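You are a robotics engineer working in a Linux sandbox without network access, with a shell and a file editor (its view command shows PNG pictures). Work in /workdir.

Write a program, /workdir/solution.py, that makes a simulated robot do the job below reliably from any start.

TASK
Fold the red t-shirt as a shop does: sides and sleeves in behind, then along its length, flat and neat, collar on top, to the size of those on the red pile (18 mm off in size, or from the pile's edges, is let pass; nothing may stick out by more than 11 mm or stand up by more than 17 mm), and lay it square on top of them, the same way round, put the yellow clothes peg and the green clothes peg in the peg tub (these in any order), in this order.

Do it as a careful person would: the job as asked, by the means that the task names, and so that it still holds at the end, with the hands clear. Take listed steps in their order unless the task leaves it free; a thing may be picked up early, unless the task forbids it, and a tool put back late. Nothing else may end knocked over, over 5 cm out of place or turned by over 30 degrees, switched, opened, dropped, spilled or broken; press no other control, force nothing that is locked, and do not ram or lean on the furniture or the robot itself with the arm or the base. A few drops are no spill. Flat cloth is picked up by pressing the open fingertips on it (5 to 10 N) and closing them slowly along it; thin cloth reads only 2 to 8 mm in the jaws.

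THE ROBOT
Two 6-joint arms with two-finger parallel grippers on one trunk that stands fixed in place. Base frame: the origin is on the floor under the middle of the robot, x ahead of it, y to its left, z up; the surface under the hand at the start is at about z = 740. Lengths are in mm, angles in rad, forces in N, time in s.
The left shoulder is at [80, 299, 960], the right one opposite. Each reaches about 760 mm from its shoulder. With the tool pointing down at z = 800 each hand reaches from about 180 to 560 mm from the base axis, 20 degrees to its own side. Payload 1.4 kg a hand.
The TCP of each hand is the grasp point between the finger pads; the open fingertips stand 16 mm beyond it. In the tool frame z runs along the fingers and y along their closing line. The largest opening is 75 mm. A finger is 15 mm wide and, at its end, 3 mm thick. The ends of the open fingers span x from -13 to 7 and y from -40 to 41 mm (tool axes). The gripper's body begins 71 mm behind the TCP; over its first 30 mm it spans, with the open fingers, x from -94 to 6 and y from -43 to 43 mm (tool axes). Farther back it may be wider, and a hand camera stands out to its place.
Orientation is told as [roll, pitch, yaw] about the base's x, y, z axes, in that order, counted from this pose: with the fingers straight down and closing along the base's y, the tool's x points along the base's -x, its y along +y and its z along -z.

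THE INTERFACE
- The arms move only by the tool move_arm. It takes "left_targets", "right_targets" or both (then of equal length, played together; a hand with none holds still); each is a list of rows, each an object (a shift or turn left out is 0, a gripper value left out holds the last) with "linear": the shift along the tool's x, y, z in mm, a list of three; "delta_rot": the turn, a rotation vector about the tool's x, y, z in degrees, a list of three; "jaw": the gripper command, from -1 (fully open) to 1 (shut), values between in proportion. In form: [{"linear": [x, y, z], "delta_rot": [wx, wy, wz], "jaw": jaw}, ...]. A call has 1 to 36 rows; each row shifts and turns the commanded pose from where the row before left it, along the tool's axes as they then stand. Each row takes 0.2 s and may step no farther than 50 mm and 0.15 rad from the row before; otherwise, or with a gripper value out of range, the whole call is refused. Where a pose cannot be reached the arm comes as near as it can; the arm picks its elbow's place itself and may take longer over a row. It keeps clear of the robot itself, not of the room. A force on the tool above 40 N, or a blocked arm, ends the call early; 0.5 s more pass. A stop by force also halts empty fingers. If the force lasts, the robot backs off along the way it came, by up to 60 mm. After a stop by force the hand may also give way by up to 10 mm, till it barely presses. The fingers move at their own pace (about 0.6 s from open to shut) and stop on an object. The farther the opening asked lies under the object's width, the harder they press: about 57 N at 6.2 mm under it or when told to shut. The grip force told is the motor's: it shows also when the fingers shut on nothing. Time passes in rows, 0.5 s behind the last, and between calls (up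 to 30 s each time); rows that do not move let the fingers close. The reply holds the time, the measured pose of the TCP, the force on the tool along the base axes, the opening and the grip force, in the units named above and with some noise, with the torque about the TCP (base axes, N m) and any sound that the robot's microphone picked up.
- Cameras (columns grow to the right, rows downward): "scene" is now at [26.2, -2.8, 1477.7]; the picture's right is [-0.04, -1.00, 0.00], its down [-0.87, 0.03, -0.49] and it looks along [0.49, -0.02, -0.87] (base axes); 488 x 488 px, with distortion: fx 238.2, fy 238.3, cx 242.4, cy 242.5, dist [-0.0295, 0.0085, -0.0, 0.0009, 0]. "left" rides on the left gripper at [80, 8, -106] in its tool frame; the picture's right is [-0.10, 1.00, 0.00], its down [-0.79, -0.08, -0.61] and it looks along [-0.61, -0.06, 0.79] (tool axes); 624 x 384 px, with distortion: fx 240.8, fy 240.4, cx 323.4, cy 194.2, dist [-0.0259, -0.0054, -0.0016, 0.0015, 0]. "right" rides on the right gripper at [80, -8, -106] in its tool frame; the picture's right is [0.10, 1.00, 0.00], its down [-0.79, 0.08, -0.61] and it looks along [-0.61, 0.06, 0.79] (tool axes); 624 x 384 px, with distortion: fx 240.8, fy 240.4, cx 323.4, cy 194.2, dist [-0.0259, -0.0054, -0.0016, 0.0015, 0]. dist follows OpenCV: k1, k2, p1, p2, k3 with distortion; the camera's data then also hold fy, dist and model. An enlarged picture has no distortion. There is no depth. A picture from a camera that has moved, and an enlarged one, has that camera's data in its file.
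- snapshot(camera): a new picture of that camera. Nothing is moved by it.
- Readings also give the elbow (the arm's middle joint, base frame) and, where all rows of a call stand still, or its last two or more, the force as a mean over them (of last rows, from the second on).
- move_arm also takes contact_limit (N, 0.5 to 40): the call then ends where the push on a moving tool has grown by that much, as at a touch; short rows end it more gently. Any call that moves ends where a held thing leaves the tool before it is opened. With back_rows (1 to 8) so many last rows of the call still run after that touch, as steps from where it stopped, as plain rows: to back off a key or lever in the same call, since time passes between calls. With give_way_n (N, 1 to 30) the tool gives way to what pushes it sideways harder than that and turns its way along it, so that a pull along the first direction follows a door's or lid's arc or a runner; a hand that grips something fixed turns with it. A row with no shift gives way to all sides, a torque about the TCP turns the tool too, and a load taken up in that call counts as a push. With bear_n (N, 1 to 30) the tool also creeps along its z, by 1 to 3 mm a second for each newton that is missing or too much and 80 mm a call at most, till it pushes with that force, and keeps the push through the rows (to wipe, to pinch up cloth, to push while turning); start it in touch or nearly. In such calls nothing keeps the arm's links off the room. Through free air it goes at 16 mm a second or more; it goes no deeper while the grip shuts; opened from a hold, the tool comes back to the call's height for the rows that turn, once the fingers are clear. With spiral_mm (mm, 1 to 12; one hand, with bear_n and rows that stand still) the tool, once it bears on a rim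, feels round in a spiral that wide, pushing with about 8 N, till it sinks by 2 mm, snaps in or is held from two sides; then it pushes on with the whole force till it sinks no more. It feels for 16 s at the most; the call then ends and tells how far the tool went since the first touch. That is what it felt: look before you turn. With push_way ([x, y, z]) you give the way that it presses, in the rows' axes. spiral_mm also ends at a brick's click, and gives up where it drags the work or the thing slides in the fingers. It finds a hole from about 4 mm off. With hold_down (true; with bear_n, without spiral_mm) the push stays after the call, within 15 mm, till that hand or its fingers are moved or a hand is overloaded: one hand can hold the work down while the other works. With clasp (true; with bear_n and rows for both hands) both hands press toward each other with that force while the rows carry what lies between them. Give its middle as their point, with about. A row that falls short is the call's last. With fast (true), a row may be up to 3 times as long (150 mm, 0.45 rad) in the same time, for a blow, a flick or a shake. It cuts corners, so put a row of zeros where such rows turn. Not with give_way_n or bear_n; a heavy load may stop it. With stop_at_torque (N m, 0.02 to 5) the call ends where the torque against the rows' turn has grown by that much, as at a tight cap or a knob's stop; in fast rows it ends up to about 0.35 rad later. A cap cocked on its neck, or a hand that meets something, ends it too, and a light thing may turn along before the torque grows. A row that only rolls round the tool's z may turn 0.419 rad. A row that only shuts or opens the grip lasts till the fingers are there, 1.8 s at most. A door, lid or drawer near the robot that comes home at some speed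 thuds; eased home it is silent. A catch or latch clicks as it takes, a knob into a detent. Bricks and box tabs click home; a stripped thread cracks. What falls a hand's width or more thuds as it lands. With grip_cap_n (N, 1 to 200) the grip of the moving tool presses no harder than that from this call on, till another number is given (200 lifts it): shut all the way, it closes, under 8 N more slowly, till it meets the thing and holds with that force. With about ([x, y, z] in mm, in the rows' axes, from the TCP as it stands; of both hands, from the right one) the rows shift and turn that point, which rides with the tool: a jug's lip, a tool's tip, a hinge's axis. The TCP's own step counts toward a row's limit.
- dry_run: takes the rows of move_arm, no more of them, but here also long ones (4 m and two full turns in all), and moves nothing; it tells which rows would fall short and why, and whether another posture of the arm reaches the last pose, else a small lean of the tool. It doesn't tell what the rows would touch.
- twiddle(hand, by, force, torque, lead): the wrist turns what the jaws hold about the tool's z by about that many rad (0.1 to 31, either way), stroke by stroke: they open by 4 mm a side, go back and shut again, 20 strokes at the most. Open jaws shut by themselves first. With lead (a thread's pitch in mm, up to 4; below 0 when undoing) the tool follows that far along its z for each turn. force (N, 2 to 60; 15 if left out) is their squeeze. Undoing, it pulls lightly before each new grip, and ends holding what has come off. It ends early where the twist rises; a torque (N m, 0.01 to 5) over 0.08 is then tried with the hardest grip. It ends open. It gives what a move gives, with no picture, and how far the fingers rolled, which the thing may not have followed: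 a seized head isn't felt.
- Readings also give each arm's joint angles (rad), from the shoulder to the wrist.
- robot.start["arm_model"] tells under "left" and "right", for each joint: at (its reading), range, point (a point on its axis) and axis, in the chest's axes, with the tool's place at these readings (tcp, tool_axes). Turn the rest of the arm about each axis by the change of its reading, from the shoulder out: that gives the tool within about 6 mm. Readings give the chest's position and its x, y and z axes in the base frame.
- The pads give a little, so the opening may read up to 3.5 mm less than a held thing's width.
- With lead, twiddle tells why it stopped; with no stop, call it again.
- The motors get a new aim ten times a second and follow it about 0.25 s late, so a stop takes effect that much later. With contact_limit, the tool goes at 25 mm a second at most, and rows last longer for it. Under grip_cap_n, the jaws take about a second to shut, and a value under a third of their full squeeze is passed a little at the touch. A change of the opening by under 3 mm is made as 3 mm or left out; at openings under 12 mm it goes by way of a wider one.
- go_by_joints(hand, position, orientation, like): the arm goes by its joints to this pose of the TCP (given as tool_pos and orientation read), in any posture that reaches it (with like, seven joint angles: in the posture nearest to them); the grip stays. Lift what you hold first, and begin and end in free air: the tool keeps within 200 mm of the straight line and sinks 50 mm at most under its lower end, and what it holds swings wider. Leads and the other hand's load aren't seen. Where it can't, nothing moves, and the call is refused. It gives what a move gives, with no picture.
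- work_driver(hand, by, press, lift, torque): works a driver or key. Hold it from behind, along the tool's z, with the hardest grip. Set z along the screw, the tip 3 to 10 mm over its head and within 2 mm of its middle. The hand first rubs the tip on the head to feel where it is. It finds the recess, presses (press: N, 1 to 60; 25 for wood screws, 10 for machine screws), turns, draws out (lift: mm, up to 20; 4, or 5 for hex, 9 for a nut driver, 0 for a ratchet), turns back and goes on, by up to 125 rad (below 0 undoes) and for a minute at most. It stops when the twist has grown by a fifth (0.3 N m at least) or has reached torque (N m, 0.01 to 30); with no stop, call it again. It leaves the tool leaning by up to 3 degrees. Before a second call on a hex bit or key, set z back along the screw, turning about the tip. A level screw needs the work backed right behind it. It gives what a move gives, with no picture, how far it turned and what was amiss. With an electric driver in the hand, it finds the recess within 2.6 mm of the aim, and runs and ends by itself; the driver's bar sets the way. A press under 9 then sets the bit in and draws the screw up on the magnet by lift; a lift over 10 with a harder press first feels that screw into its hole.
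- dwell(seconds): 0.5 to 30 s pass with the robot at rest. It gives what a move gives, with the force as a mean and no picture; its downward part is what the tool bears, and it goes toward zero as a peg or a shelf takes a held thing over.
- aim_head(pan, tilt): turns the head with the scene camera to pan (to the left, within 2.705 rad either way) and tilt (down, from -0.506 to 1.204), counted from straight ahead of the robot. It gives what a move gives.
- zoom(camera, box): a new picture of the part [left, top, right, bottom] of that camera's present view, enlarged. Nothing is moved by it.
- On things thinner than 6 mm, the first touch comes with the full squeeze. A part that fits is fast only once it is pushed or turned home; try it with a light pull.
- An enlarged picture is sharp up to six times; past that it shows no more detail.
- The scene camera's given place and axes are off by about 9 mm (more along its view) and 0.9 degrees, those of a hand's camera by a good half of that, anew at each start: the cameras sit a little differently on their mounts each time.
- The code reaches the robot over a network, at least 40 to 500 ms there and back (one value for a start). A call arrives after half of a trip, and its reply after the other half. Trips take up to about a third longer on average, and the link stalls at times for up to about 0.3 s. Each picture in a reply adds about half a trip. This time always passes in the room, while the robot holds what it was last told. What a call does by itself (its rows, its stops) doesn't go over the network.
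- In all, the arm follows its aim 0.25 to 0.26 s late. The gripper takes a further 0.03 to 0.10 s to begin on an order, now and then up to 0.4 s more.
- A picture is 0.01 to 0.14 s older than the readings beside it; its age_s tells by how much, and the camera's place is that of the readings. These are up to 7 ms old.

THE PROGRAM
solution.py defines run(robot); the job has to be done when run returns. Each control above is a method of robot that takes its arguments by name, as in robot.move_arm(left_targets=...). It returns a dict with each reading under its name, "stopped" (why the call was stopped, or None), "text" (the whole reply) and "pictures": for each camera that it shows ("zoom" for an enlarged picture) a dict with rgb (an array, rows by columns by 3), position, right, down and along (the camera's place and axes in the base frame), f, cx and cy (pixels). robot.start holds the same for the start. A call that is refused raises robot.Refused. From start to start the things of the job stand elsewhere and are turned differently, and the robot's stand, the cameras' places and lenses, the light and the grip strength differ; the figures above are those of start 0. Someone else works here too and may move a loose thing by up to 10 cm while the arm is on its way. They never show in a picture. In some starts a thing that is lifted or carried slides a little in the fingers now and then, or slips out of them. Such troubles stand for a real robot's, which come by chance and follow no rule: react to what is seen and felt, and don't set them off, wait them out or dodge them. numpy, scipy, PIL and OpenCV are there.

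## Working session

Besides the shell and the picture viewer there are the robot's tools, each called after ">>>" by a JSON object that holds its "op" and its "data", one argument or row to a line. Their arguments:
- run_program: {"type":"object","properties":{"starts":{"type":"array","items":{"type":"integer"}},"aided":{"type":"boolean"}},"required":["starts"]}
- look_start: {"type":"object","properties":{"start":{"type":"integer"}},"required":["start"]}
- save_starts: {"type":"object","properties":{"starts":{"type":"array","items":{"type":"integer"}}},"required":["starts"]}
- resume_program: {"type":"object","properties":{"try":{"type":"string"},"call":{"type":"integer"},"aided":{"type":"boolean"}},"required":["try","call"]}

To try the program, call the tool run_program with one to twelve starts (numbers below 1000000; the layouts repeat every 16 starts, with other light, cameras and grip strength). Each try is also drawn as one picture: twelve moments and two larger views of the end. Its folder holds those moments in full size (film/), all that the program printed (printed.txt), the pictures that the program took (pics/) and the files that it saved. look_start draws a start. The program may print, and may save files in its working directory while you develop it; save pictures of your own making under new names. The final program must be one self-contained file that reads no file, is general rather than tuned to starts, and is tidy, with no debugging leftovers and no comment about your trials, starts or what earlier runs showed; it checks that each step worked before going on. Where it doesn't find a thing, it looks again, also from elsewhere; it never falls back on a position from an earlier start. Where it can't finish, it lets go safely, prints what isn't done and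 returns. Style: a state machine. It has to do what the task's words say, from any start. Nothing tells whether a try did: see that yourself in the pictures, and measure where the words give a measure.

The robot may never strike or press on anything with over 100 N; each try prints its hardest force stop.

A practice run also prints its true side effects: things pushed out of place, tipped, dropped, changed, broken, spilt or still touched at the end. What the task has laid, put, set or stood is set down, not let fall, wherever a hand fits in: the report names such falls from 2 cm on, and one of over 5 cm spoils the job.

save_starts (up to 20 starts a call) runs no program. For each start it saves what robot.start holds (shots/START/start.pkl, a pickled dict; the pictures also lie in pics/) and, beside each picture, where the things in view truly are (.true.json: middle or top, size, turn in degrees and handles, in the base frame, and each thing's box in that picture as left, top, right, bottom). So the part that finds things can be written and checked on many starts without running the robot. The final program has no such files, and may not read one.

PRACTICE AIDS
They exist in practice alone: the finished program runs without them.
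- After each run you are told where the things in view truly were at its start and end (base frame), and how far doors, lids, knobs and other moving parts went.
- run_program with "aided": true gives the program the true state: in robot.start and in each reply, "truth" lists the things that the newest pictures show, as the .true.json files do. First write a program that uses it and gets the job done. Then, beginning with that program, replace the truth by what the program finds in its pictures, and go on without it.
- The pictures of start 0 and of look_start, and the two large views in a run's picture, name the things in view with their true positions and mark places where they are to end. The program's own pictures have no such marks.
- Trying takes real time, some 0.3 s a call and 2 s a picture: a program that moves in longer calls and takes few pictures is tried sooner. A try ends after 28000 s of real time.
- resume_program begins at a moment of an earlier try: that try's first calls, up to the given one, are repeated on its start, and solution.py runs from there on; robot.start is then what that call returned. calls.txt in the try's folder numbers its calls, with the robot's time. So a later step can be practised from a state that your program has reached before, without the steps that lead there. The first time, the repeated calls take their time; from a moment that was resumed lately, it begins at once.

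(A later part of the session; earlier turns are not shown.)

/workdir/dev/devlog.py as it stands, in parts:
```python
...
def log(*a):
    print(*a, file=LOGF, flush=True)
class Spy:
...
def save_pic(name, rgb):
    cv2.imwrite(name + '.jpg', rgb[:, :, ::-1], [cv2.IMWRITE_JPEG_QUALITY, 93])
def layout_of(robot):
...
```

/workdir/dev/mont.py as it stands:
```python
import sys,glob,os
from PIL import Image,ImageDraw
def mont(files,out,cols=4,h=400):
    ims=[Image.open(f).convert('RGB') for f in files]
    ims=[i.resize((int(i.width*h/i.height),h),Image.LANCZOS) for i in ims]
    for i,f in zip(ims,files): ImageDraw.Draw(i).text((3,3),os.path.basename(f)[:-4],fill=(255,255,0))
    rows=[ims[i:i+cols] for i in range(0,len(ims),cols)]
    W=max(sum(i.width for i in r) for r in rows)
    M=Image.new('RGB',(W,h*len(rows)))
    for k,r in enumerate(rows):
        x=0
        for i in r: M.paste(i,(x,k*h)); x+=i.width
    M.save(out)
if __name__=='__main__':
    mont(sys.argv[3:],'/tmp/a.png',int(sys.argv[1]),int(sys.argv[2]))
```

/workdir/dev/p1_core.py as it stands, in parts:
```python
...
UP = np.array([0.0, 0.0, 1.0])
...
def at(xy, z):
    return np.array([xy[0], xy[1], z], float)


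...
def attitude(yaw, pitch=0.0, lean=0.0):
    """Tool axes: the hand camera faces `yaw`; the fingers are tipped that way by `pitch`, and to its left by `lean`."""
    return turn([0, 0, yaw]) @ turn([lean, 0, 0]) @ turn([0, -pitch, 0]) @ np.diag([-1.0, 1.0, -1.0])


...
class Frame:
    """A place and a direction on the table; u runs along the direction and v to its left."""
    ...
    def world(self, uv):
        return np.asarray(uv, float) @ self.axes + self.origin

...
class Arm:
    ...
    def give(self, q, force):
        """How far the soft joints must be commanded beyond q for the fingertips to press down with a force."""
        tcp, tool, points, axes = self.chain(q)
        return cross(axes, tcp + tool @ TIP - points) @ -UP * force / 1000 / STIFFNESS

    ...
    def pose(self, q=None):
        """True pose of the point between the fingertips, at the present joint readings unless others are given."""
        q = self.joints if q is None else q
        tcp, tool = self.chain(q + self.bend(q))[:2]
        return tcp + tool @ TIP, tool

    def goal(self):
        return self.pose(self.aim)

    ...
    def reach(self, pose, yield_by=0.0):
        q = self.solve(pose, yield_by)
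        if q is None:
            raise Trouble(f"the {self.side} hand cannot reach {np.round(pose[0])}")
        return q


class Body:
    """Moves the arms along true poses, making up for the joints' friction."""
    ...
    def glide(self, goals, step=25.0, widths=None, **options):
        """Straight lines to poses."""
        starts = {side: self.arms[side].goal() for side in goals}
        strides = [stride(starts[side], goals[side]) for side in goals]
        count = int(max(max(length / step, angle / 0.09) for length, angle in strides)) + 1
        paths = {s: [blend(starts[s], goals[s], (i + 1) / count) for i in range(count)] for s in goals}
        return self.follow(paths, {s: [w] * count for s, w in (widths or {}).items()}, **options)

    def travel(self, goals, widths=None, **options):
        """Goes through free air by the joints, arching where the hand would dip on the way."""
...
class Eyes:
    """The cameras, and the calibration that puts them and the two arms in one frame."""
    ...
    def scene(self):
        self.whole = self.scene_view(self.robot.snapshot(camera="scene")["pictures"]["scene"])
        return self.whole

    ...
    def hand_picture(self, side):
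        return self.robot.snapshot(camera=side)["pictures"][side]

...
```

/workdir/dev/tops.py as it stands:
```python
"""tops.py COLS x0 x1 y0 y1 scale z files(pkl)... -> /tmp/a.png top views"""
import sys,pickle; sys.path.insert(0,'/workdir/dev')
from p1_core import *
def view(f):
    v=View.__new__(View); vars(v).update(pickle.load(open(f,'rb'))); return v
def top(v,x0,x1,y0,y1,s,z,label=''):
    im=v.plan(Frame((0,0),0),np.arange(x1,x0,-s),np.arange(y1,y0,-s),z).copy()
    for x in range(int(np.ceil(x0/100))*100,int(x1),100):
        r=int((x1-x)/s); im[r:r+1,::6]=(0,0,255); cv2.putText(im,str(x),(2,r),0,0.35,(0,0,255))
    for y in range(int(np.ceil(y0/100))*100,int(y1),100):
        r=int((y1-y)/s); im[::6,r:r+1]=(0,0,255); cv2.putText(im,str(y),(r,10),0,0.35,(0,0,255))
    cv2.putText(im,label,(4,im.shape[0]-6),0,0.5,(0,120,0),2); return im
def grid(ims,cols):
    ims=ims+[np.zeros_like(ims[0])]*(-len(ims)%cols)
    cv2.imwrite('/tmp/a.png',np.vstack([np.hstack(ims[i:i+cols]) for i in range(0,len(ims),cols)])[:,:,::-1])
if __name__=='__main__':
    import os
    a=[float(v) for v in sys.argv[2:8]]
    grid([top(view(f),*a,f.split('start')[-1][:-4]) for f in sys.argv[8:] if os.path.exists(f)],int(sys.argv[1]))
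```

>>> {"op": "run_program", "data": {
  "starts": [0,9,15,1,6,10,4,3,16,25,31,22],
  "aided": true
}}

```text
start 0: the program ran to its end; ended at 154 s after 138 calls; force stops 0; side effects: ts tee is still touched; picture: runs/019_start0/film.png
truly, at the start (base frame, mm): red t-shirt middle [457.0, -104.0, 742.0], its own corners (two of the hem, then the upper outer ends) [[197.0, 78.0, 742.0], [197.0, -286.0, 743.0], [584.0, -378.0, 742.0], [584.0, 170.0, 742.0]], the middle of its top edge [681.0, -104.0, 742.0], 100% lying open; yellow clothes peg middle [304.0, 363.0, 748.0], turned 162.0 degrees; tub top [435.0, 290.0, 744.0], turned -90.0 degrees; green clothes peg middle [339.0, 225.0, 748.0], turned -67.0 degrees; peg tub middle [435.0, 290.0, 760.0], turned -90.0 degrees
truly, at the end (base frame, mm): red t-shirt middle [384.0, -96.0, 747.0], its own corners (two of the hem, then the upper outer ends) [[424.0, 153.0, 742.0], [324.0, 140.0, 742.0], [424.0, -212.0, 741.0], [343.0, -211.0, 753.0]], the middle of its top edge [402.0, -304.0, 742.0], 53% lying open; yellow clothes peg middle [304.0, 363.0, 748.0], turned 162.0 degrees; green clothes peg middle [339.0, 225.0, 748.0], turned -67.0 degrees; peg tub middle [435.0, 290.0, 760.0], turned -90.0 degrees; folded red t-shirt middle [363.0, -525.0, 771.0], turned -91.0 degrees
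trouble right hand would fall short: row 9, 10, 11 (row 9: the arm would meet the other arm; short by 13.0 mm and 0.035 rad; another posture of the arm reaches the last pose)
t 152.9

start 9: the program ran to its end; ended at 231 s after 177 calls; force stops 0; side effects: none; picture: runs/019_start9/film.png
truly, at the start (base frame, mm): red t-shirt middle [454.0, -89.0, 742.0], its own corners (two of the hem, then the upper outer ends) [[186.0, 82.0, 742.0], [203.0, -283.0, 743.0], [593.0, -357.0, 742.0], [568.0, 191.0, 742.0]], the middle of its top edge [678.0, -79.0, 742.0], 100% lying open; yellow clothes peg middle [219.0, 344.0, 748.0], turned -113.0 degrees; tub top [435.0, 290.0, 744.0], turned -90.0 degrees; green clothes peg middle [264.0, 244.0, 748.0], turned 26.0 degrees; peg tub middle [435.0, 290.0, 760.0], turned -90.0 degrees
truly, at the end (base frame, mm): red t-shirt middle [362.0, -477.0, 801.0], its own corners (two of the hem, then the upper outer ends) [[470.0, -417.0, 782.0], [470.0, -516.0, 786.0], [485.0, -550.0, 788.0], [474.0, -404.0, 787.0]], the middle of its top edge [433.0, -456.0, 804.0], 24% lying open; yellow clothes peg middle [219.0, 344.0, 748.0], turned -113.0 degrees; tub top [435.0, 290.0, 744.0], turned -90.0 degrees; green clothes peg middle [264.0, 244.0, 748.0], turned 26.0 degrees; peg tub middle [435.0, 290.0, 760.0], turned -90.0 degrees; folded red t-shirt middle [362.0, -474.0, 771.0], turned -77.0 degrees
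t 230.3

start 15: the program ran to its end; ended at 153 s after 129 calls; force stops 0; side effects: ts tee is still touched; picture: runs/019_start15/film.png
truly, at the start (base frame, mm): red t-shirt middle [515.0, -94.0, 742.0], its own corners (two of the hem, then the upper outer ends) [[259.0, 93.0, 742.0], [252.0, -272.0, 743.0], [637.0, -371.0, 742.0], [647.0, 178.0, 742.0]], the middle of its top edge [739.0, -98.0, 742.0], 100% lying open; yellow clothes peg middle [366.0, 388.0, 748.0], turned -112.0 degrees; tub top [485.0, 290.0, 744.0], turned -90.0 degrees; green clothes peg middle [297.0, 273.0, 748.0], turned 60.0 degrees; peg tub middle [485.0, 290.0, 760.0], turned -90.0 degrees
truly, at the end (base frame, mm): red t-shirt middle [432.0, -77.0, 747.0], its own corners (two of the hem, then the upper outer ends) [[518.0, 180.0, 742.0], [375.0, 171.0, 742.0], [466.0, -208.0, 741.0], [427.0, -203.0, 745.0]], the middle of its top edge [446.0, -284.0, 742.0], 58% lying open; yellow clothes peg middle [366.0, 388.0, 748.0], turned -112.0 degrees; tub top [485.0, 290.0, 744.0], turned -90.0 degrees; green clothes peg middle [297.0, 273.0, 748.0], turned 60.0 degrees; peg tub middle [485.0, 290.0, 760.0], turned -90.0 degrees; folded red t-shirt middle [383.0, -491.0, 771.0], turned -86.0 degrees; folded red t-shirt middle [384.0, -497.0, 750.0], turned -89.0 degrees
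trouble stopped in row 5 (right hand): the held thing left the tool; the commanded pose is now the measured one
t 152.3

start 1: the program ran to its end; ended at 161 s after 127 calls; force stops 0; side effects: none; picture: runs/019_start1/film.png
truly, at the start (base frame, mm): red t-shirt middle [448.0, -185.0, 742.0], its own corners (two of the hem, then the upper outer ends) [[186.0, -6.0, 742.0], [191.0, -371.0, 743.0], [578.0, -458.0, 742.0], [571.0, 91.0, 742.0]], the middle of its top edge [672.0, -182.0, 742.0], 100% lying open; yellow clothes peg middle [345.0, 145.0, 748.0], turned -109.0 degrees; tub top [435.0, 190.0, 744.0], turned -90.0 degrees; green clothes peg middle [238.0, 128.0, 748.0], turned 124.0 degrees; peg tub middle [435.0, 190.0, 760.0], turned -90.0 degrees
truly, at the end (base frame, mm): red t-shirt middle [382.0, -196.0, 747.0], its own corners (two of the hem, then the upper outer ends) [[468.0, 55.0, 742.0], [280.0, 50.0, 742.0], [426.0, -315.0, 741.0], [352.0, -320.0, 745.0]], the middle of its top edge [389.0, -410.0, 742.0], 57% lying open; yellow clothes peg middle [345.0, 145.0, 748.0], turned -109.0 degrees; tub top [435.0, 190.0, 744.0], turned -90.0 degrees; green clothes peg middle [238.0, 128.0, 748.0], turned 124.0 degrees; peg tub middle [435.0, 190.0, 760.0], turned -90.0 degrees; folded red t-shirt middle [358.0, -585.0, 771.0], turned -85.0 degrees; folded red t-shirt middle [360.0, -590.0, 750.0], turned -88.0 degrees
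trouble a pinch took no cloth
t 160.9

start 6: the program ran to its end; ended at 166 s after 127 calls; force stops 0; side effects: none; picture: runs/019_start6/film.png
truly, at the start (base frame, mm): red t-shirt middle [444.0, -245.0, 742.0], its own corners (two of the hem, then the upper outer ends) [[184.0, -63.0, 742.0], [184.0, -427.0, 743.0], [571.0, -520.0, 743.0], [571.0, 29.0, 743.0]], the middle of its top edge [668.0, -245.0, 742.0], 100% lying open; yellow clothes peg middle [217.0, 217.0, 748.0], turned -1.0 degrees; tub top [435.0, 140.0, 744.0], turned -90.0 degrees; green clothes peg middle [281.0, 74.0, 748.0], turned 4.0 degrees; peg tub middle [435.0, 140.0, 760.0], turned -90.0 degrees
truly, at the end (base frame, mm): red t-shirt middle [362.0, -226.0, 747.0], its own corners (two of the hem, then the upper outer ends) [[434.0, 32.0, 742.0], [312.0, 19.0, 742.0], [371.0, -363.0, 744.0], [330.0, -340.0, 747.0]], the middle of its top edge [384.0, -442.0, 742.0], 60% lying open; yellow clothes peg middle [217.0, 217.0, 748.0], turned -1.0 degrees; tub top [435.0, 140.0, 744.0], turned -90.0 degrees; green clothes peg middle [281.0, 74.0, 748.0], turned 4.0 degrees; peg tub middle [435.0, 140.0, 760.0], turned -90.0 degrees; folded red t-shirt middle [436.0, -666.0, 771.0], turned -89.0 degrees; folded red t-shirt middle [434.0, -674.0, 750.0], turned -91.0 degrees
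trouble left hand would fall short: row 1, 2 (row 1: the arm would meet the other arm; short by 6.0 mm and 0.0 rad; no clear posture reaches the last pose from here; it does with the tool turned by [-0.209, -0.087, -0.122] rad about the base axes)
right hand would fall short: row 2 (row 2: the arm would meet the other arm; short by 9.0 mm and 0.035 rad; no clear posture reaches the last pose from here; it does with the tool turned by [0.227, 0.14, 0.017] rad about the base axes)
t 163.3

start 10: the program ran to its end; ended at 198 s after 155 calls; force stops 0; side effects: ts tee is still touched; picture: runs/019_start10/film.png
truly, at the start (base frame, mm): red t-shirt middle [444.0, -245.0, 742.0], its own corners (two of the hem, then the upper outer ends) [[184.0, -63.0, 742.0], [184.0, -427.0, 743.0], [571.0, -520.0, 743.0], [571.0, 29.0, 743.0]], the middle of its top edge [668.0, -245.0, 742.0], 100% lying open; yellow clothes peg middle [241.0, 176.0, 748.0], turned 33.0 degrees; tub top [435.0, 140.0, 744.0], turned -90.0 degrees; green clothes peg middle [301.0, 75.0, 748.0], turned -15.0 degrees; peg tub middle [435.0, 140.0, 760.0], turned -90.0 degrees
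truly, at the end (base frame, mm): red t-shirt middle [551.0, -201.0, 887.0], its own corners (two of the hem, then the upper outer ends) [[532.0, -81.0, 804.0], [516.0, -332.0, 863.0], [550.0, -311.0, 781.0], [530.0, -146.0, 781.0]], the middle of its top edge [564.0, -141.0, 746.0], 14% lying open; yellow clothes peg middle [241.0, 176.0, 748.0], turned 33.0 degrees; tub top [435.0, 140.0, 744.0], turned -90.0 degrees; green clothes peg middle [301.0, 75.0, 748.0], turned -15.0 degrees; peg tub middle [435.0, 140.0, 760.0], turned -90.0 degrees
trouble left hand would fall short: row 13, 14 (row 13: the arm would meet the robot's body; short by 5.0 mm and 0.0 rad; no clear posture reaches the last pose from here; it does with the tool turned by [-0.052, 0.157, -0.209] rad about the base axes)
right hand would fall short: row 14 (row 14: the arm would meet the robot's body; short by 18.0 mm and 0.052 rad; no clear posture reaches the last pose from here; it does with the tool turned by [-0.209, 0.157, -0.052] rad about the base axes)
t 197.8

start 4: the program ran to its end; ended at 86 s after 86 calls; force stops 0; side effects: none; picture: runs/019_start4/film.png
truly, at the start (base frame, mm): red t-shirt middle [494.0, -295.0, 742.0], its own corners (two of the hem, then the upper outer ends) [[234.0, -113.0, 742.0], [234.0, -477.0, 743.0], [621.0, -569.0, 743.0], [621.0, -21.0, 743.0]], the middle of its top edge [718.0, -295.0, 742.0], 100% lying open; yellow clothes peg middle [322.0, 144.0, 748.0], turned -77.0 degrees; tub top [485.0, 90.0, 744.0], turned -90.0 degrees; green clothes peg middle [310.0, 54.0, 748.0], turned -146.0 degrees; peg tub middle [485.0, 90.0, 760.0], turned -90.0 degrees
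truly, at the end (base frame, mm): red t-shirt middle [494.0, -295.0, 742.0], its own corners (two of the hem, then the upper outer ends) [[234.0, -113.0, 742.0], [234.0, -477.0, 743.0], [621.0, -569.0, 743.0], [621.0, -21.0, 743.0]], the middle of its top edge [718.0, -295.0, 742.0], 100% lying open; yellow clothes peg middle [322.0, 144.0, 748.0], turned -77.0 degrees; tub top [485.0, 90.0, 744.0], turned -90.0 degrees; green clothes peg middle [310.0, 54.0, 748.0], turned -146.0 degrees; folded red t-shirt middle [370.0, -723.0, 771.0], turned -92.0 degrees; folded red t-shirt middle [367.0, -733.0, 750.0], turned -95.0 degrees; peg tub middle [485.0, 90.0, 760.0], turned -90.0 degrees
trouble left hand would fall short: row 6, 7 (row 6: the arm would meet the robot's body; short by 4.0 mm and 0.017 rad; another posture of the arm reaches the last pose)
t 85.9

start 3: the program ran to its end; ended at 210 s after 177 calls; force stops 0; side effects: none; picture: runs/019_start3/film.png
truly, at the start (base frame, mm): red t-shirt middle [494.0, -245.0, 742.0], its own corners (two of the hem, then the upper outer ends) [[234.0, -63.0, 742.0], [234.0, -427.0, 743.0], [621.0, -520.0, 743.0], [621.0, 29.0, 743.0]], the middle of its top edge [718.0, -245.0, 742.0], 100% lying open; yellow clothes peg middle [335.0, 137.0, 748.0], turned -81.0 degrees; tub top [485.0, 140.0, 744.0], turned -90.0 degrees; green clothes peg middle [342.0, 43.0, 748.0], turned -178.0 degrees; peg tub middle [485.0, 140.0, 760.0], turned -90.0 degrees
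truly, at the end (base frame, mm): red t-shirt middle [413.0, -646.0, 798.0], its own corners (two of the hem, then the upper outer ends) [[549.0, -564.0, 762.0], [526.0, -646.0, 782.0], [516.0, -720.0, 782.0], [521.0, -593.0, 795.0]], the middle of its top edge [482.0, -655.0, 799.0], 27% lying open; yellow clothes peg middle [335.0, 137.0, 748.0], turned -81.0 degrees; tub top [485.0, 140.0, 744.0], turned -90.0 degrees; green clothes peg middle [342.0, 43.0, 748.0], turned -178.0 degrees; peg tub middle [485.0, 140.0, 760.0], turned -90.0 degrees
t 210.3

start 16: the program ran to its end; ended at 128 s after 106 calls; force stops 1, the hardest at 40 N; side effects: ts tee is still touched; picture: runs/019_start16/film.png
truly, at the start (base frame, mm): red t-shirt middle [457.0, -104.0, 742.0], its own corners (two of the hem, then the upper outer ends) [[197.0, 78.0, 742.0], [197.0, -286.0, 743.0], [584.0, -378.0, 742.0], [584.0, 170.0, 742.0]], the middle of its top edge [681.0, -104.0, 742.0], 100% lying open; yellow clothes peg middle [304.0, 363.0, 748.0], turned 162.0 degrees; tub top [435.0, 290.0, 744.0], turned -90.0 degrees; green clothes peg middle [339.0, 225.0, 748.0], turned -67.0 degrees; peg tub middle [435.0, 290.0, 760.0], turned -90.0 degrees
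truly, at the end (base frame, mm): red t-shirt middle [490.0, -95.0, 971.0], its own corners (two of the hem, then the upper outer ends) [[513.0, 169.0, 1037.0], [468.0, 148.0, 808.0], [489.0, -229.0, 743.0], [544.0, -220.0, 971.0]], the middle of its top edge [523.0, -300.0, 1022.0], 14% lying open; yellow clothes peg middle [304.0, 363.0, 748.0], turned 162.0 degrees; tub top [435.0, 290.0, 744.0], turned -90.0 degrees; green clothes peg middle [339.0, 225.0, 748.0], turned -67.0 degrees; peg tub middle [435.0, 290.0, 760.0], turned -90.0 degrees
trouble stopped in row 10 (right hand): the force on the tool passed its limit at 40 N (the readings are from after the stop); the commanded pose is now the measured one
t 128.0

start 25: the program ran to its end; ended at 149 s after 145 calls; force stops 0; side effects: ts tee is still touched; picture: runs/019_start25/film.png
truly, at the start (base frame, mm): red t-shirt middle [454.0, -89.0, 742.0], its own corners (two of the hem, then the upper outer ends) [[186.0, 82.0, 742.0], [203.0, -283.0, 743.0], [593.0, -357.0, 742.0], [568.0, 191.0, 742.0]], the middle of its top edge [678.0, -79.0, 742.0], 100% lying open; yellow clothes peg middle [219.0, 344.0, 748.0], turned -113.0 degrees; tub top [435.0, 290.0, 744.0], turned -90.0 degrees; green clothes peg middle [264.0, 244.0, 748.0], turned 26.0 degrees; peg tub middle [435.0, 290.0, 760.0], turned -90.0 degrees
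truly, at the end (base frame, mm): red t-shirt middle [372.0, -79.0, 749.0], its own corners (two of the hem, then the upper outer ends) [[459.0, 177.0, 742.0], [335.0, 125.0, 741.0], [356.0, -242.0, 741.0], [325.0, -120.0, 741.0]], the middle of its top edge [479.0, -286.0, 748.0], 49% lying open; yellow clothes peg middle [219.0, 344.0, 748.0], turned -113.0 degrees; green clothes peg middle [264.0, 244.0, 748.0], turned 26.0 degrees; peg tub middle [435.0, 290.0, 760.0], turned -90.0 degrees; folded red t-shirt middle [362.0, -474.0, 771.0], turned -77.0 degrees; folded red t-shirt middle [365.0, -475.0, 750.0], turned -80.0 degrees
trouble right hand would fall short: row 10, 11 (row 10: the arm would meet the other arm; short by 13.0 mm and 0.0 rad; no clear posture reaches the last pose from here; it does with the tool turned by [0.244, 0.035, 0.052] rad about the base axes)
t 147.9

start 31: the program ran to its end; ended at 166 s after 139 calls; force stops 0; side effects: ts tee is still touched; picture: runs/019_start31/film.png
truly, at the start (base frame, mm): red t-shirt middle [515.0, -94.0, 742.0], its own corners (two of the hem, then the upper outer ends) [[259.0, 93.0, 742.0], [252.0, -272.0, 743.0], [637.0, -371.0, 742.0], [647.0, 178.0, 742.0]], the middle of its top edge [739.0, -98.0, 742.0], 100% lying open; yellow clothes peg middle [366.0, 388.0, 748.0], turned -112.0 degrees; tub top [485.0, 290.0, 744.0], turned -90.0 degrees; green clothes peg middle [297.0, 273.0, 748.0], turned 60.0 degrees; peg tub middle [485.0, 290.0, 760.0], turned -90.0 degrees
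truly, at the end (base frame, mm): red t-shirt middle [397.0, -75.0, 746.0], its own corners (two of the hem, then the upper outer ends) [[477.0, 170.0, 742.0], [330.0, 162.0, 741.0], [410.0, -196.0, 741.0], [357.0, -189.0, 746.0]], the middle of its top edge [412.0, -284.0, 742.0], 56% lying open; yellow clothes peg middle [366.0, 388.0, 748.0], turned -112.0 degrees; green clothes peg middle [297.0, 273.0, 748.0], turned 60.0 degrees; peg tub middle [485.0, 290.0, 760.0], turned -90.0 degrees; folded red t-shirt middle [383.0, -491.0, 771.0], turned -86.0 degrees; folded red t-shirt middle [384.0, -497.0, 750.0], turned -89.0 degrees
trouble right hand would fall short: row 9, 11 (row 9: the arm would meet the other arm; short by 4.0 mm and 0.017 rad; another posture of the arm reaches the last pose)
t 164.9

start 22: the program ran to its end; ended at 163 s after 125 calls; force stops 0; side effects: none; picture: runs/019_start22/film.png
truly, at the start (base frame, mm): red t-shirt middle [444.0, -245.0, 742.0], its own corners (two of the hem, then the upper outer ends) [[184.0, -63.0, 742.0], [184.0, -427.0, 743.0], [571.0, -520.0, 743.0], [571.0, 29.0, 743.0]], the middle of its top edge [668.0, -245.0, 742.0], 100% lying open; yellow clothes peg middle [217.0, 217.0, 748.0], turned -1.0 degrees; tub top [435.0, 140.0, 744.0], turned -90.0 degrees; green clothes peg middle [281.0, 74.0, 748.0], turned 4.0 degrees; peg tub middle [435.0, 140.0, 760.0], turned -90.0 degrees
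truly, at the end (base frame, mm): red t-shirt middle [376.0, -228.0, 747.0], its own corners (two of the hem, then the upper outer ends) [[457.0, 7.0, 742.0], [330.0, 18.0, 741.0], [383.0, -373.0, 741.0], [400.0, -343.0, 741.0]], the middle of its top edge [392.0, -440.0, 742.0], 57% lying open; yellow clothes peg middle [217.0, 217.0, 748.0], turned -1.0 degrees; tub top [435.0, 140.0, 744.0], turned -90.0 degrees; green clothes peg middle [281.0, 74.0, 748.0], turned 4.0 degrees; peg tub middle [435.0, 140.0, 760.0], turned -90.0 degrees; folded red t-shirt middle [436.0, -666.0, 771.0], turned -89.0 degrees; folded red t-shirt middle [434.0, -674.0, 750.0], turned -91.0 degrees
trouble a pinch took no cloth
t 162.7
```

```bash
cd /workdir; for s in 0 9 15 1 6 10 3 16 25 31 22; do echo "== $s $(head -1 runs/019_start$s/log.txt | cut -c1-140)"; grep -h -E "width|upper|edge" runs/019_start$s/log.txt | grep -v "^  #" | cut -c1-110 | tr '\n' ';'; echo; done; python3 dev/tops.py 5 180 560 -500 220 2.2 744 $(for s in 0 9 15 1 6 10 3 25 31 22; do echo runs/019_start$s/r0.pkl; done)
```

```text
== 0 {'way': 'skew', 'inset': 18, 'near': 260, 'slack': 340, 'shift': 0, 'bulge': 10, 'lean': 0.4, 'grip': (12, 50), 'drag': 30}
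hem width 3.8;upper [583.9 -14.9] [531.8  27. ] 10.442255943677962 1.0;shoulder width 3.4;widths [213.6 222.1] edges [-96.6 116.3] length [490.3 226.5] angle -88.74234327864048;fold widths [1.8, 2.6];
== 9 {'way': 'one', 'opening': 60, 'near': 260, 'slack': 260, 'shift': 40, 'bulge': 10, 'lean': 0.4, 'grip': (12, 50), 'drag': 30}
hem width 2.7;upper [553.9  35.8] [486.7  83.3] 40.09362305441298 0.691358024691358;shoulder width 2.6;widths [223. 209.] edges [-105.7  118.3] length [493.3 227.4] angle -88.36230098808433;fold widths [4.1];widths [161.1 206.3] edges [-43.7  39.4] length [263.  203.1] angle -1.4406871410028297;fold edge 253.9460135465572 -15.97552673837622 length 245.0539864534428;packet width 8.3;
== 15 {'way': 'swing', 'swing_u': 440, 'inset': 18, 'near': 290, 'slack': 340, 'shift': 0, 'bulge': 30, 'lean': 0.0, 'grip': (18, 44), 'drag': 30}
hem width 3.0;upper [575.    5.2] [510.2  75.6] 19.057128416408396 0.9135802469135802;shoulder width 3.0;widths [223.1 240.1] edges [-94.9 126.9] length [492.6 238.3] angle -89.64033531363452;
== 1 {'way': 'swing', 'swing_u': 380, 'inset': 18, 'near': 260, 'slack': 300, 'shift': 20, 'bulge': 0, 'lean': 0.4, 'grip': (5, 40), 'drag': 30}
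hem width 3.1;upper [612.7 -71.8] [565.5 -43.1] 7.076550518154022 0.8271604938271605;shoulder width 3.1;widths [226.8 219. ] edges [-112.1  115.2] length [483.1 248.7] angle -88.31694640188255;
== 6 {'way': 'skew', 'inset': 18, 'near': 235, 'slack': 340, 'shift': 0, 'bulge': 20, 'lean': 0.4, 'grip': (22, 32), 'drag': 30}
hem width 2.7;upper [ 637.1 -141. ] [ 625.6 -140. ] -4.958279088880126 0.9259259259259259;shoulder width 4.9;widths [224.6 237.5] edges [-100.2  123.5] length [491.1 237.4] angle -89.60595065045446;
== 10 {'way': 'swing', 'swing_u': 440, 'inset': 25, 'near': 260, 'slack': 260, 'shift': 30, 'bulge': 25, 'lean': 0.4, 'grip': (12, 50), 'drag': 70
hem width 2.7;upper [ 631.5 -121.7] [ 562.8 -115.8] 9.644033047179493 0.7654320987654321;shoulder width 4.2;widths [242.8 247.6] edges [-112.2  130.3] length [500.7 250.2] angle -88.89264693383969;widths [263.  165.2] edges [-136.4  133.8] length [444.2 265.9] angle -32.185435032628476;fold widths [3.8, 2.7];
== 3 {'way': 'one', 'opening': 36, 'near': 260, 'slack': 300, 'shift': 10, 'bulge': 15, 'lean': 0.4, 'grip': (18, 44), 'drag': 60}
hem width 3.0;upper [ 632.3 -136.2] [592.5 -97.3] 0.5965840589654747 0.9629629629629629;shoulder width 3.0;widths [216.4 209.6] edges [-93.  123.9] length [487.6 223.5] angle -90.04222209825292;fold widths [2.2];widths [125.6 294.7] edges [228.7  62.1] length [252.2 263. ] angle -1.1261220497831577;fold edge 275.7713086146556 -17.70543146558384 length 223.2286913853444;packet width 5.9;
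== 16 {'way': 'swing', 'swing_u': 455, 'inset': 18, 'near': 270, 'slack': 300, 'shift': 15, 'bulge': 20, 'lean': 0.5, 'grip': (15, 70), 'drag': 40
hem width 3.6;upper [587.3 -20. ] [542.5  28.5] 9.792196292948208 1.0;shoulder width 3.0;
== 25 {'way': 'skew', 'inset': 12, 'near': 260, 'slack': 340, 'shift': 0, 'bulge': 0, 'lean': 0.4, 'grip': (5, 40), 'drag': 30}
hem width 4.0;upper [554.9  34.6] [503.    5.1] -0.6968203379335843 0.5185185185185185;shoulder width 2.0;widths [213.6 159.3] edges [-105.   112.6] length [487.8 235.2] angle -92.08263420182325;fold widths [4.0, 2.0];
== 31 {'way': 'skew', 'inset': 25, 'near': 270, 'slack': 230, 'shift': 50, 'bulge': 15, 'lean': 0.3, 'grip': (12, 50), 'drag': 100}
hem width 2.9;upper [570.4   9. ] [510.1  75.3] 22.776684486823214 0.8765432098765432;shoulder width 3.3;widths [229.8 235.8] edges [-103.   126.3] length [496.1 240.4] angle -89.21756927348648;fold widths [1.6, 2.5];
== 22 {'way': 'swing', 'swing_u': 400, 'inset': 18, 'near': 250, 'slack': 340, 'shift': 0, 'bulge': 45, 'lean': 0.4, 'grip': (12, 36), 'drag': 30}
hem width 3.2;upper [ 636.3 -142.6] [ 629.5 -141.3] -5.551175579876196 0.9012345679012346;shoulder width 3.2;widths [224.2 234.8] edges [-96.8 126.6] length [491.7 240.6] angle -91.02813650120956;
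```

View /tmp/a.png

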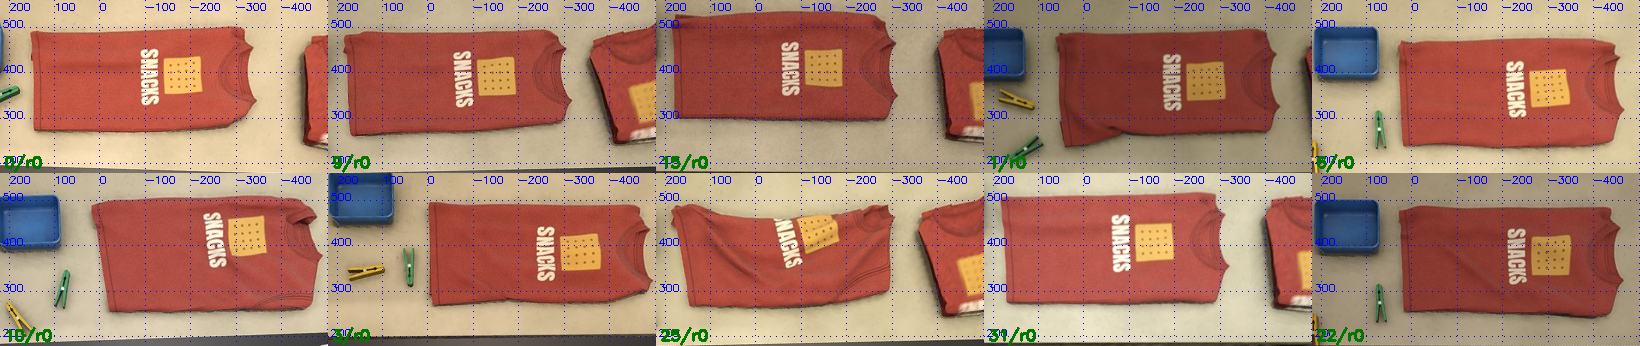

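```bash
cd /workdir && ls runs/019_start9/*.jpg | xargs -n1 basename | tr '\n' ' '; d=runs/019_start9; python3 dev/mont.py 4 300 $d/c1right.jpg $d/c2right.jpg $d/c3right.jpg $d/d0right.jpg $d/d1right.jpg $d/d2right.jpg $d/d4right.jpg $d/d5right.jpg $d/d6right.jpg $d/c2.jpg $d/d2.jpg $d/d7.jpg; python3 -c "
from PIL import Image
i=Image.open('/tmp/a.png'); i.resize((1560,int(i.height*1560/i.width))).save('/tmp/a.png')"
```

```text
a1right.jpg c1.jpg c1right.jpg c2.jpg c2right.jpg c3.jpg c3right.jpg d0.jpg d0right.jpg d1.jpg d1right.jpg d2.jpg d2right.jpg d3.jpg d4right.jpg d5right.jpg d6right.jpg d7.jpg r0.jpg s1.jpg s2.jpg s3.jpg s3left.jpg s3right.jpg 
```

View /tmp/a.png

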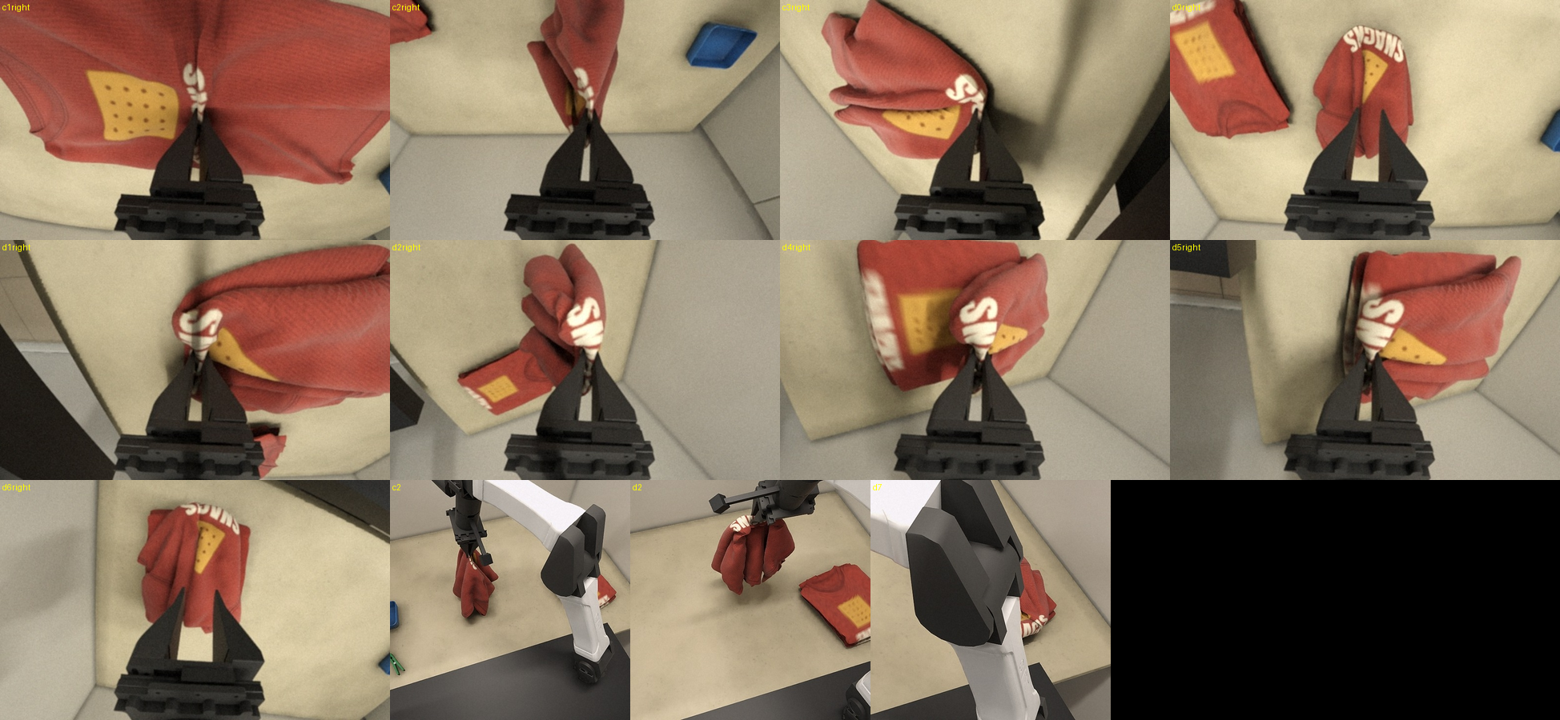

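```bash
cd /workdir && r=runs/019_start; python3 dev/mont.py 4 330 ${r}10/r1.jpg ${r}10/c1.jpg ${r}10/c2.jpg ${r}0/c1.jpg ${r}31/c1.jpg ${r}15/trouble.jpg ${r}3/d0.jpg ${r}16/trouble.jpg ${r}0/c1left.jpg ${r}0/c1right.jpg; grep -A12 "=== swing" ${r}15/log.txt | cut -c1-200; grep -B3 -A3 "limit at 40" ${r}16/log.txt | cut -c1-250;  grep -A12 "=== swing" ${r}22/log.txt | cut -c1-200
```

```text
===== swing 117
  #119 t=140.5 move_arm 16  l:w21.9 F[0.6, 0.1, -1.4] r:w21.6 F[0.6, 0.6, -0.1]  
  #120 t=140.5 zoom  {'camera': 'scene', 'box': [129, 138, 378, 387]}   
widths [223.1 240.1] edges [-94.9 126.9] length [492.6 238.3] angle -89.64033531363452
pinch pose right [ 416.3 -248.1  743.5] [-51.6  -0. ] 0.0
  #122 t=144.0 move_arm 12  r:w25.8 F[-2.4, 0.3, -0.1]  
  #124 t=148.0 move_arm 16  r:w1.6 F[-1.6, 1.4, 8.0]  
closed right [-5.4  2.5  0.7] 1.6
  #126 t=149.8 move_arm 5  r:w1.6 F[0.0, 0.7, -0.6]  
  #128 t=152.3 move_arm 23  r:w0.0 F[-0.2, 0.0, -0.3] stopped in row 5 (right hand): the held thing left the tool; the commanded pose is now the measured one stopped in row 5 (right hand): the held th
trouble stopped in row 5 (right hand): the held thing left the tool; the commanded pose is now the measured one
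  #129 t=152.3 snapshot  {'camera': 'scene'}   
  #103 t=125.3 move_arm 20  l:w3.6 F[-0.3, 0.1, -2.0] r:w2.7 F[1.2, 1.0, 0.6]  
left at [ 680.5  152.2 1077.6] err [  0.5   1.5 -16.8] w 3.6 tool z [ 92.3 -24.8 -29.5]
right at [ 679.6 -295.5 1140.7] err [-0.3  4.3 -9.7] w 2.7 tool z [ 95.4   1.8 -29.8]
  #105 t=128.0 move_arm 19  l:w3.6 F[-0.6, 0.2, 1.0] r:w2.7 F[-1.4, 1.0, -1.7] stopped in row 10 (right hand): the force on the tool passed its limit at 40 N (the readings are from after the stop); the commanded pose is now the measured one stops so 
trouble stopped in row 10 (right hand): the force on the tool passed its limit at 40 N (the readings are from after the stop); the commanded pose is now the measured one
  #106 t=128.0 snapshot  {'camera': 'scene'}   
===== swing 115
  #117 t=152.5 move_arm 16  l:w21.6 F[-1.2, 1.1, -1.2] r:w22.0 F[-0.3, -0.3, -0.1]  
  #118 t=152.5 zoom  {'camera': 'scene', 'box': [129, 131, 378, 380]}   
widths [224.2 234.8] edges [-96.8 126.6] length [491.7 240.6] angle -91.02813650120956
pinch pose right [ 365.3 -362.3  743.5] [-51.6  -0. ] 0.0
  #120 t=156.0 move_arm 10  r:w26.4 F[0.4, -0.1, 0.1]  
  #122 t=160.6 move_arm 16  r:w0.0 F[-3.1, 0.1, 7.8]  
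closed right [-3.4  2.1  2.5] 0.0
  #124 t=162.7 move_arm 5  r:w0.0 F[0.4, -0.3, -0.1]  
trouble a pinch took no cloth
  #125 t=162.7 snapshot  {'camera': 'scene'}   
```

View /tmp/a.png

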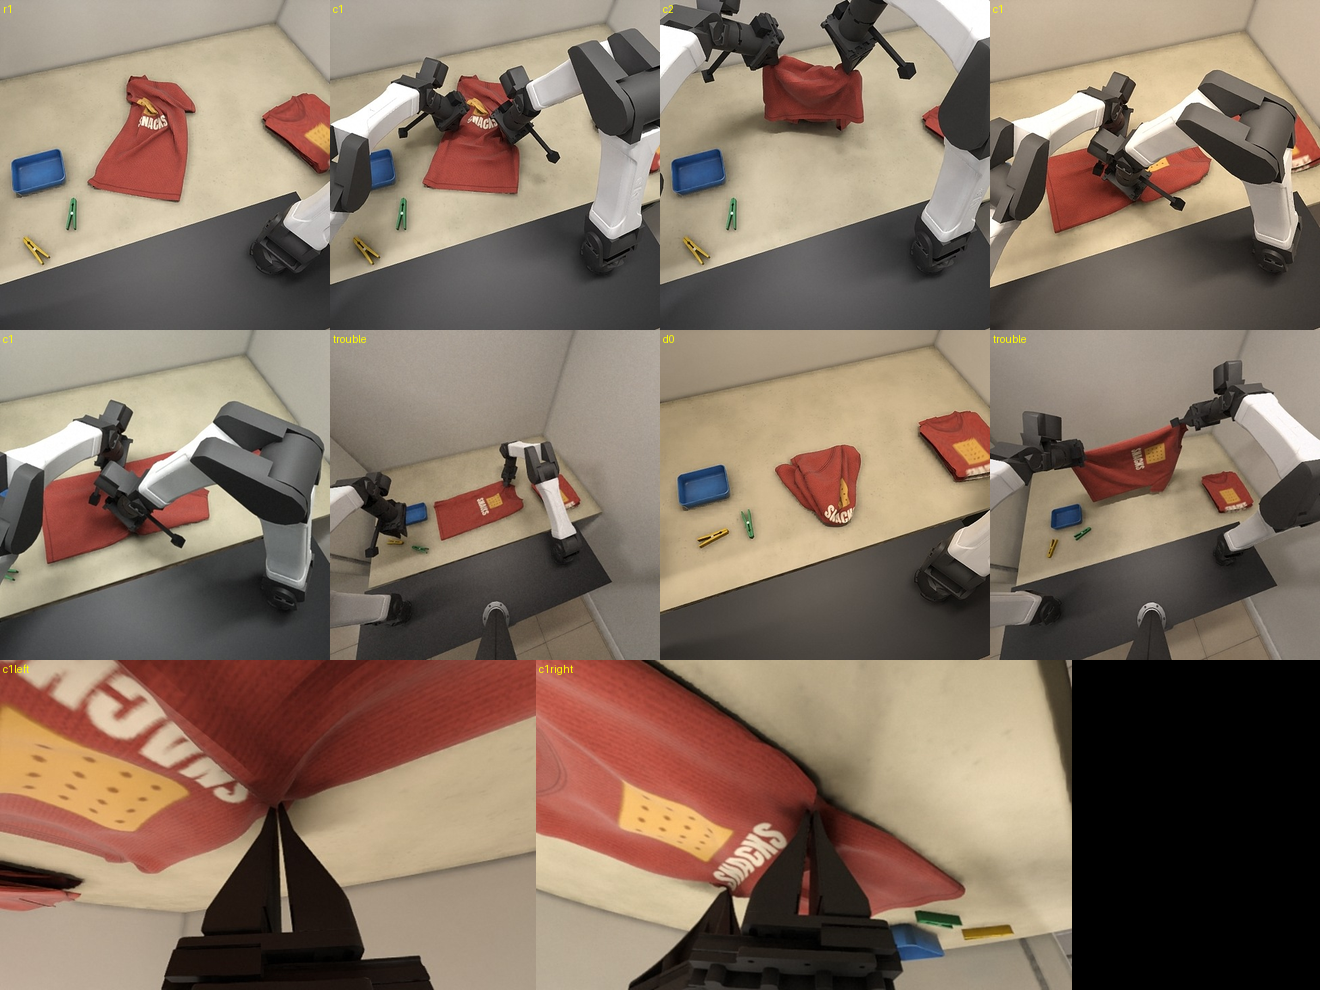

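```bash
cd /workdir
cat > dev/e8.py <<'E'
def run(robot):
    lay = layout_of(robot); robot = Spy(robot); body = Body(robot); eyes = Eyes(body); right = body.arms['right']
    body.travel({"right": (np.array([330., -330, 1000]), attitude(-0.9))})
    def piles(tag):
        robot.piles.clear(); save_pic(tag, eyes.hand_picture('right')['rgb']); eyes.scene()
        P = {round(t['centre'][2] / 20): t for t in robot.piles}
        print(tag, [(t['centre'], t['yaw']) for t in P.values()]); return P
    P = piles('a'); top = P[max(P)]; log(top)
    pile = Frame(top['centre'], np.radians(top['yaw'] + 90))
    if lay in (8, 9):
        tool = attitude(pile.angle - np.pi / 2)
        body.travel({"right": (at(pile.world([0, 135]), 830), tool)}, {"right": 70})
        body.glide({"right": (at(pile.world([0, 135]), 748), tool)})
        for v in (110, 90, 70):
            body.glide({"right": (at(pile.world([0, v]), 748), tool)}, step=8); log(right.pose()[0], right.force)
        body.glide({"right": (at(pile.world([0, 135]), 748), tool)})
    else:
        tool = attitude(pile.angle - 0.8)
        body.travel({"right": (at(pile.world([0, 0]), 830), tool)}, {"right": 70})
        force = 6 if lay == 0 else 14
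        def pressed(v): 
            q = right.reach((at(pile.world([0, v]), 781), tool)); return q + right.give(q, force)
        body.run({"right": [right.reach((at(pile.world([0, 0]), z), tool)) for z in (810, 795, 785)] + [pressed(0)] * 2}, settle=False); log(right.pose()[0], right.force)
        body.run({"right": [pressed(v) for v in range(0, 50, 7)]}, settle=False); log(right.pose()[0], right.force)
        right.aim = right.joints
    body.glide({"right": (right.goal()[0] + 100 * UP, tool)})
    body.travel({"right": (np.array([330., -330, 1000]), attitude(-0.9))})
    piles('b')
E
cat dev/p1_core.py dev/p2_cloth.py dev/devlog.py dev/e8.py > solution.py
```

```text
(no output)
```

>>> {"op": "run_program", "data": {
  "starts": [0,1,9],
  "aided": true
}}

```text
start 0: the program ran to its end; ended at 15 s after 16 calls; force stops 0; side effects: none; picture: runs/020_start0/film.png
truly, at the start (base frame, mm): red t-shirt middle [457.0, -104.0, 742.0], its own corners (two of the hem, then the upper outer ends) [[197.0, 78.0, 742.0], [197.0, -286.0, 743.0], [584.0, -378.0, 742.0], [584.0, 170.0, 742.0]], the middle of its top edge [681.0, -104.0, 742.0], 100% lying open; yellow clothes peg middle [304.0, 363.0, 748.0], turned 162.0 degrees; tub top [435.0, 290.0, 744.0], turned -90.0 degrees; green clothes peg middle [339.0, 225.0, 748.0], turned -67.0 degrees; peg tub middle [435.0, 290.0, 760.0], turned -90.0 degrees
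truly, at the end (base frame, mm): red t-shirt middle [457.0, -104.0, 742.0], its own corners (two of the hem, then the upper outer ends) [[197.0, 78.0, 742.0], [197.0, -286.0, 743.0], [584.0, -378.0, 742.0], [584.0, 170.0, 742.0]], the middle of its top edge [681.0, -104.0, 742.0], 100% lying open; yellow clothes peg middle [304.0, 363.0, 748.0], turned 162.0 degrees; tub top [435.0, 290.0, 744.0], turned -90.0 degrees; green clothes peg middle [339.0, 225.0, 748.0], turned -67.0 degrees; peg tub middle [435.0, 290.0, 760.0], turned -90.0 degrees; folded red t-shirt middle [367.0, -502.0, 771.0], turned -86.0 degrees; folded red t-shirt middle [367.0, -510.0, 750.0], turned -89.0 degrees
a [([363.0, -525.0, 771.0], -91.0), ([360.0, -534.0, 750.0], -93.0)]
b [([367.0, -502.0, 771.0], -86.0), ([367.0, -510.0, 750.0], -89.0)]

start 1: the program ran to its end; ended at 17 s after 16 calls; force stops 0; side effects: none; picture: runs/020_start1/film.png
truly, at the start (base frame, mm): red t-shirt middle [448.0, -185.0, 742.0], its own corners (two of the hem, then the upper outer ends) [[186.0, -6.0, 742.0], [191.0, -371.0, 743.0], [578.0, -458.0, 742.0], [571.0, 91.0, 742.0]], the middle of its top edge [672.0, -182.0, 742.0], 100% lying open; yellow clothes peg middle [345.0, 145.0, 748.0], turned -109.0 degrees; tub top [435.0, 190.0, 744.0], turned -90.0 degrees; green clothes peg middle [238.0, 128.0, 748.0], turned 124.0 degrees; peg tub middle [435.0, 190.0, 760.0], turned -90.0 degrees
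truly, at the end (base frame, mm): red t-shirt middle [448.0, -185.0, 742.0], its own corners (two of the hem, then the upper outer ends) [[186.0, -6.0, 742.0], [191.0, -371.0, 743.0], [578.0, -458.0, 742.0], [571.0, 91.0, 742.0]], the middle of its top edge [672.0, -182.0, 742.0], 100% lying open; yellow clothes peg middle [345.0, 145.0, 748.0], turned -109.0 degrees; tub top [435.0, 190.0, 744.0], turned -90.0 degrees; green clothes peg middle [238.0, 128.0, 748.0], turned 124.0 degrees; peg tub middle [435.0, 190.0, 760.0], turned -90.0 degrees; folded red t-shirt middle [361.0, -560.0, 771.0], turned -84.0 degrees; folded red t-shirt middle [363.0, -565.0, 750.0], turned -87.0 degrees
a [([358.0, -585.0, 771.0], -85.0), ([360.0, -590.0, 750.0], -88.0)]
b [([361.0, -560.0, 771.0], -84.0), ([363.0, -565.0, 750.0], -87.0)]

start 9: the program ran to its end; ended at 22 s after 22 calls; force stops 0; side effects: none; picture: runs/020_start9/film.png
truly, at the start (base frame, mm): red t-shirt middle [454.0, -89.0, 742.0], its own corners (two of the hem, then the upper outer ends) [[186.0, 82.0, 742.0], [203.0, -283.0, 743.0], [593.0, -357.0, 742.0], [568.0, 191.0, 742.0]], the middle of its top edge [678.0, -79.0, 742.0], 100% lying open; yellow clothes peg middle [219.0, 344.0, 748.0], turned -113.0 degrees; tub top [435.0, 290.0, 744.0], turned -90.0 degrees; green clothes peg middle [264.0, 244.0, 748.0], turned 26.0 degrees; peg tub middle [435.0, 290.0, 760.0], turned -90.0 degrees
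truly, at the end (base frame, mm): red t-shirt middle [454.0, -89.0, 742.0], its own corners (two of the hem, then the upper outer ends) [[186.0, 82.0, 742.0], [203.0, -283.0, 743.0], [593.0, -357.0, 742.0], [568.0, 191.0, 742.0]], the middle of its top edge [678.0, -79.0, 742.0], 100% lying open; yellow clothes peg middle [219.0, 344.0, 748.0], turned -113.0 degrees; tub top [435.0, 290.0, 744.0], turned -90.0 degrees; green clothes peg middle [264.0, 244.0, 748.0], turned 26.0 degrees; folded red t-shirt middle [375.0, -525.0, 771.0], turned -79.0 degrees; peg tub middle [435.0, 290.0, 760.0], turned -90.0 degrees; folded red t-shirt middle [372.0, -504.0, 750.0], turned -80.0 degrees
a [([362.0, -474.0, 771.0], -77.0), ([365.0, -475.0, 750.0], -80.0)]
b [([375.0, -525.0, 771.0], -79.0), ([372.0, -504.0, 750.0], -80.0)]
```

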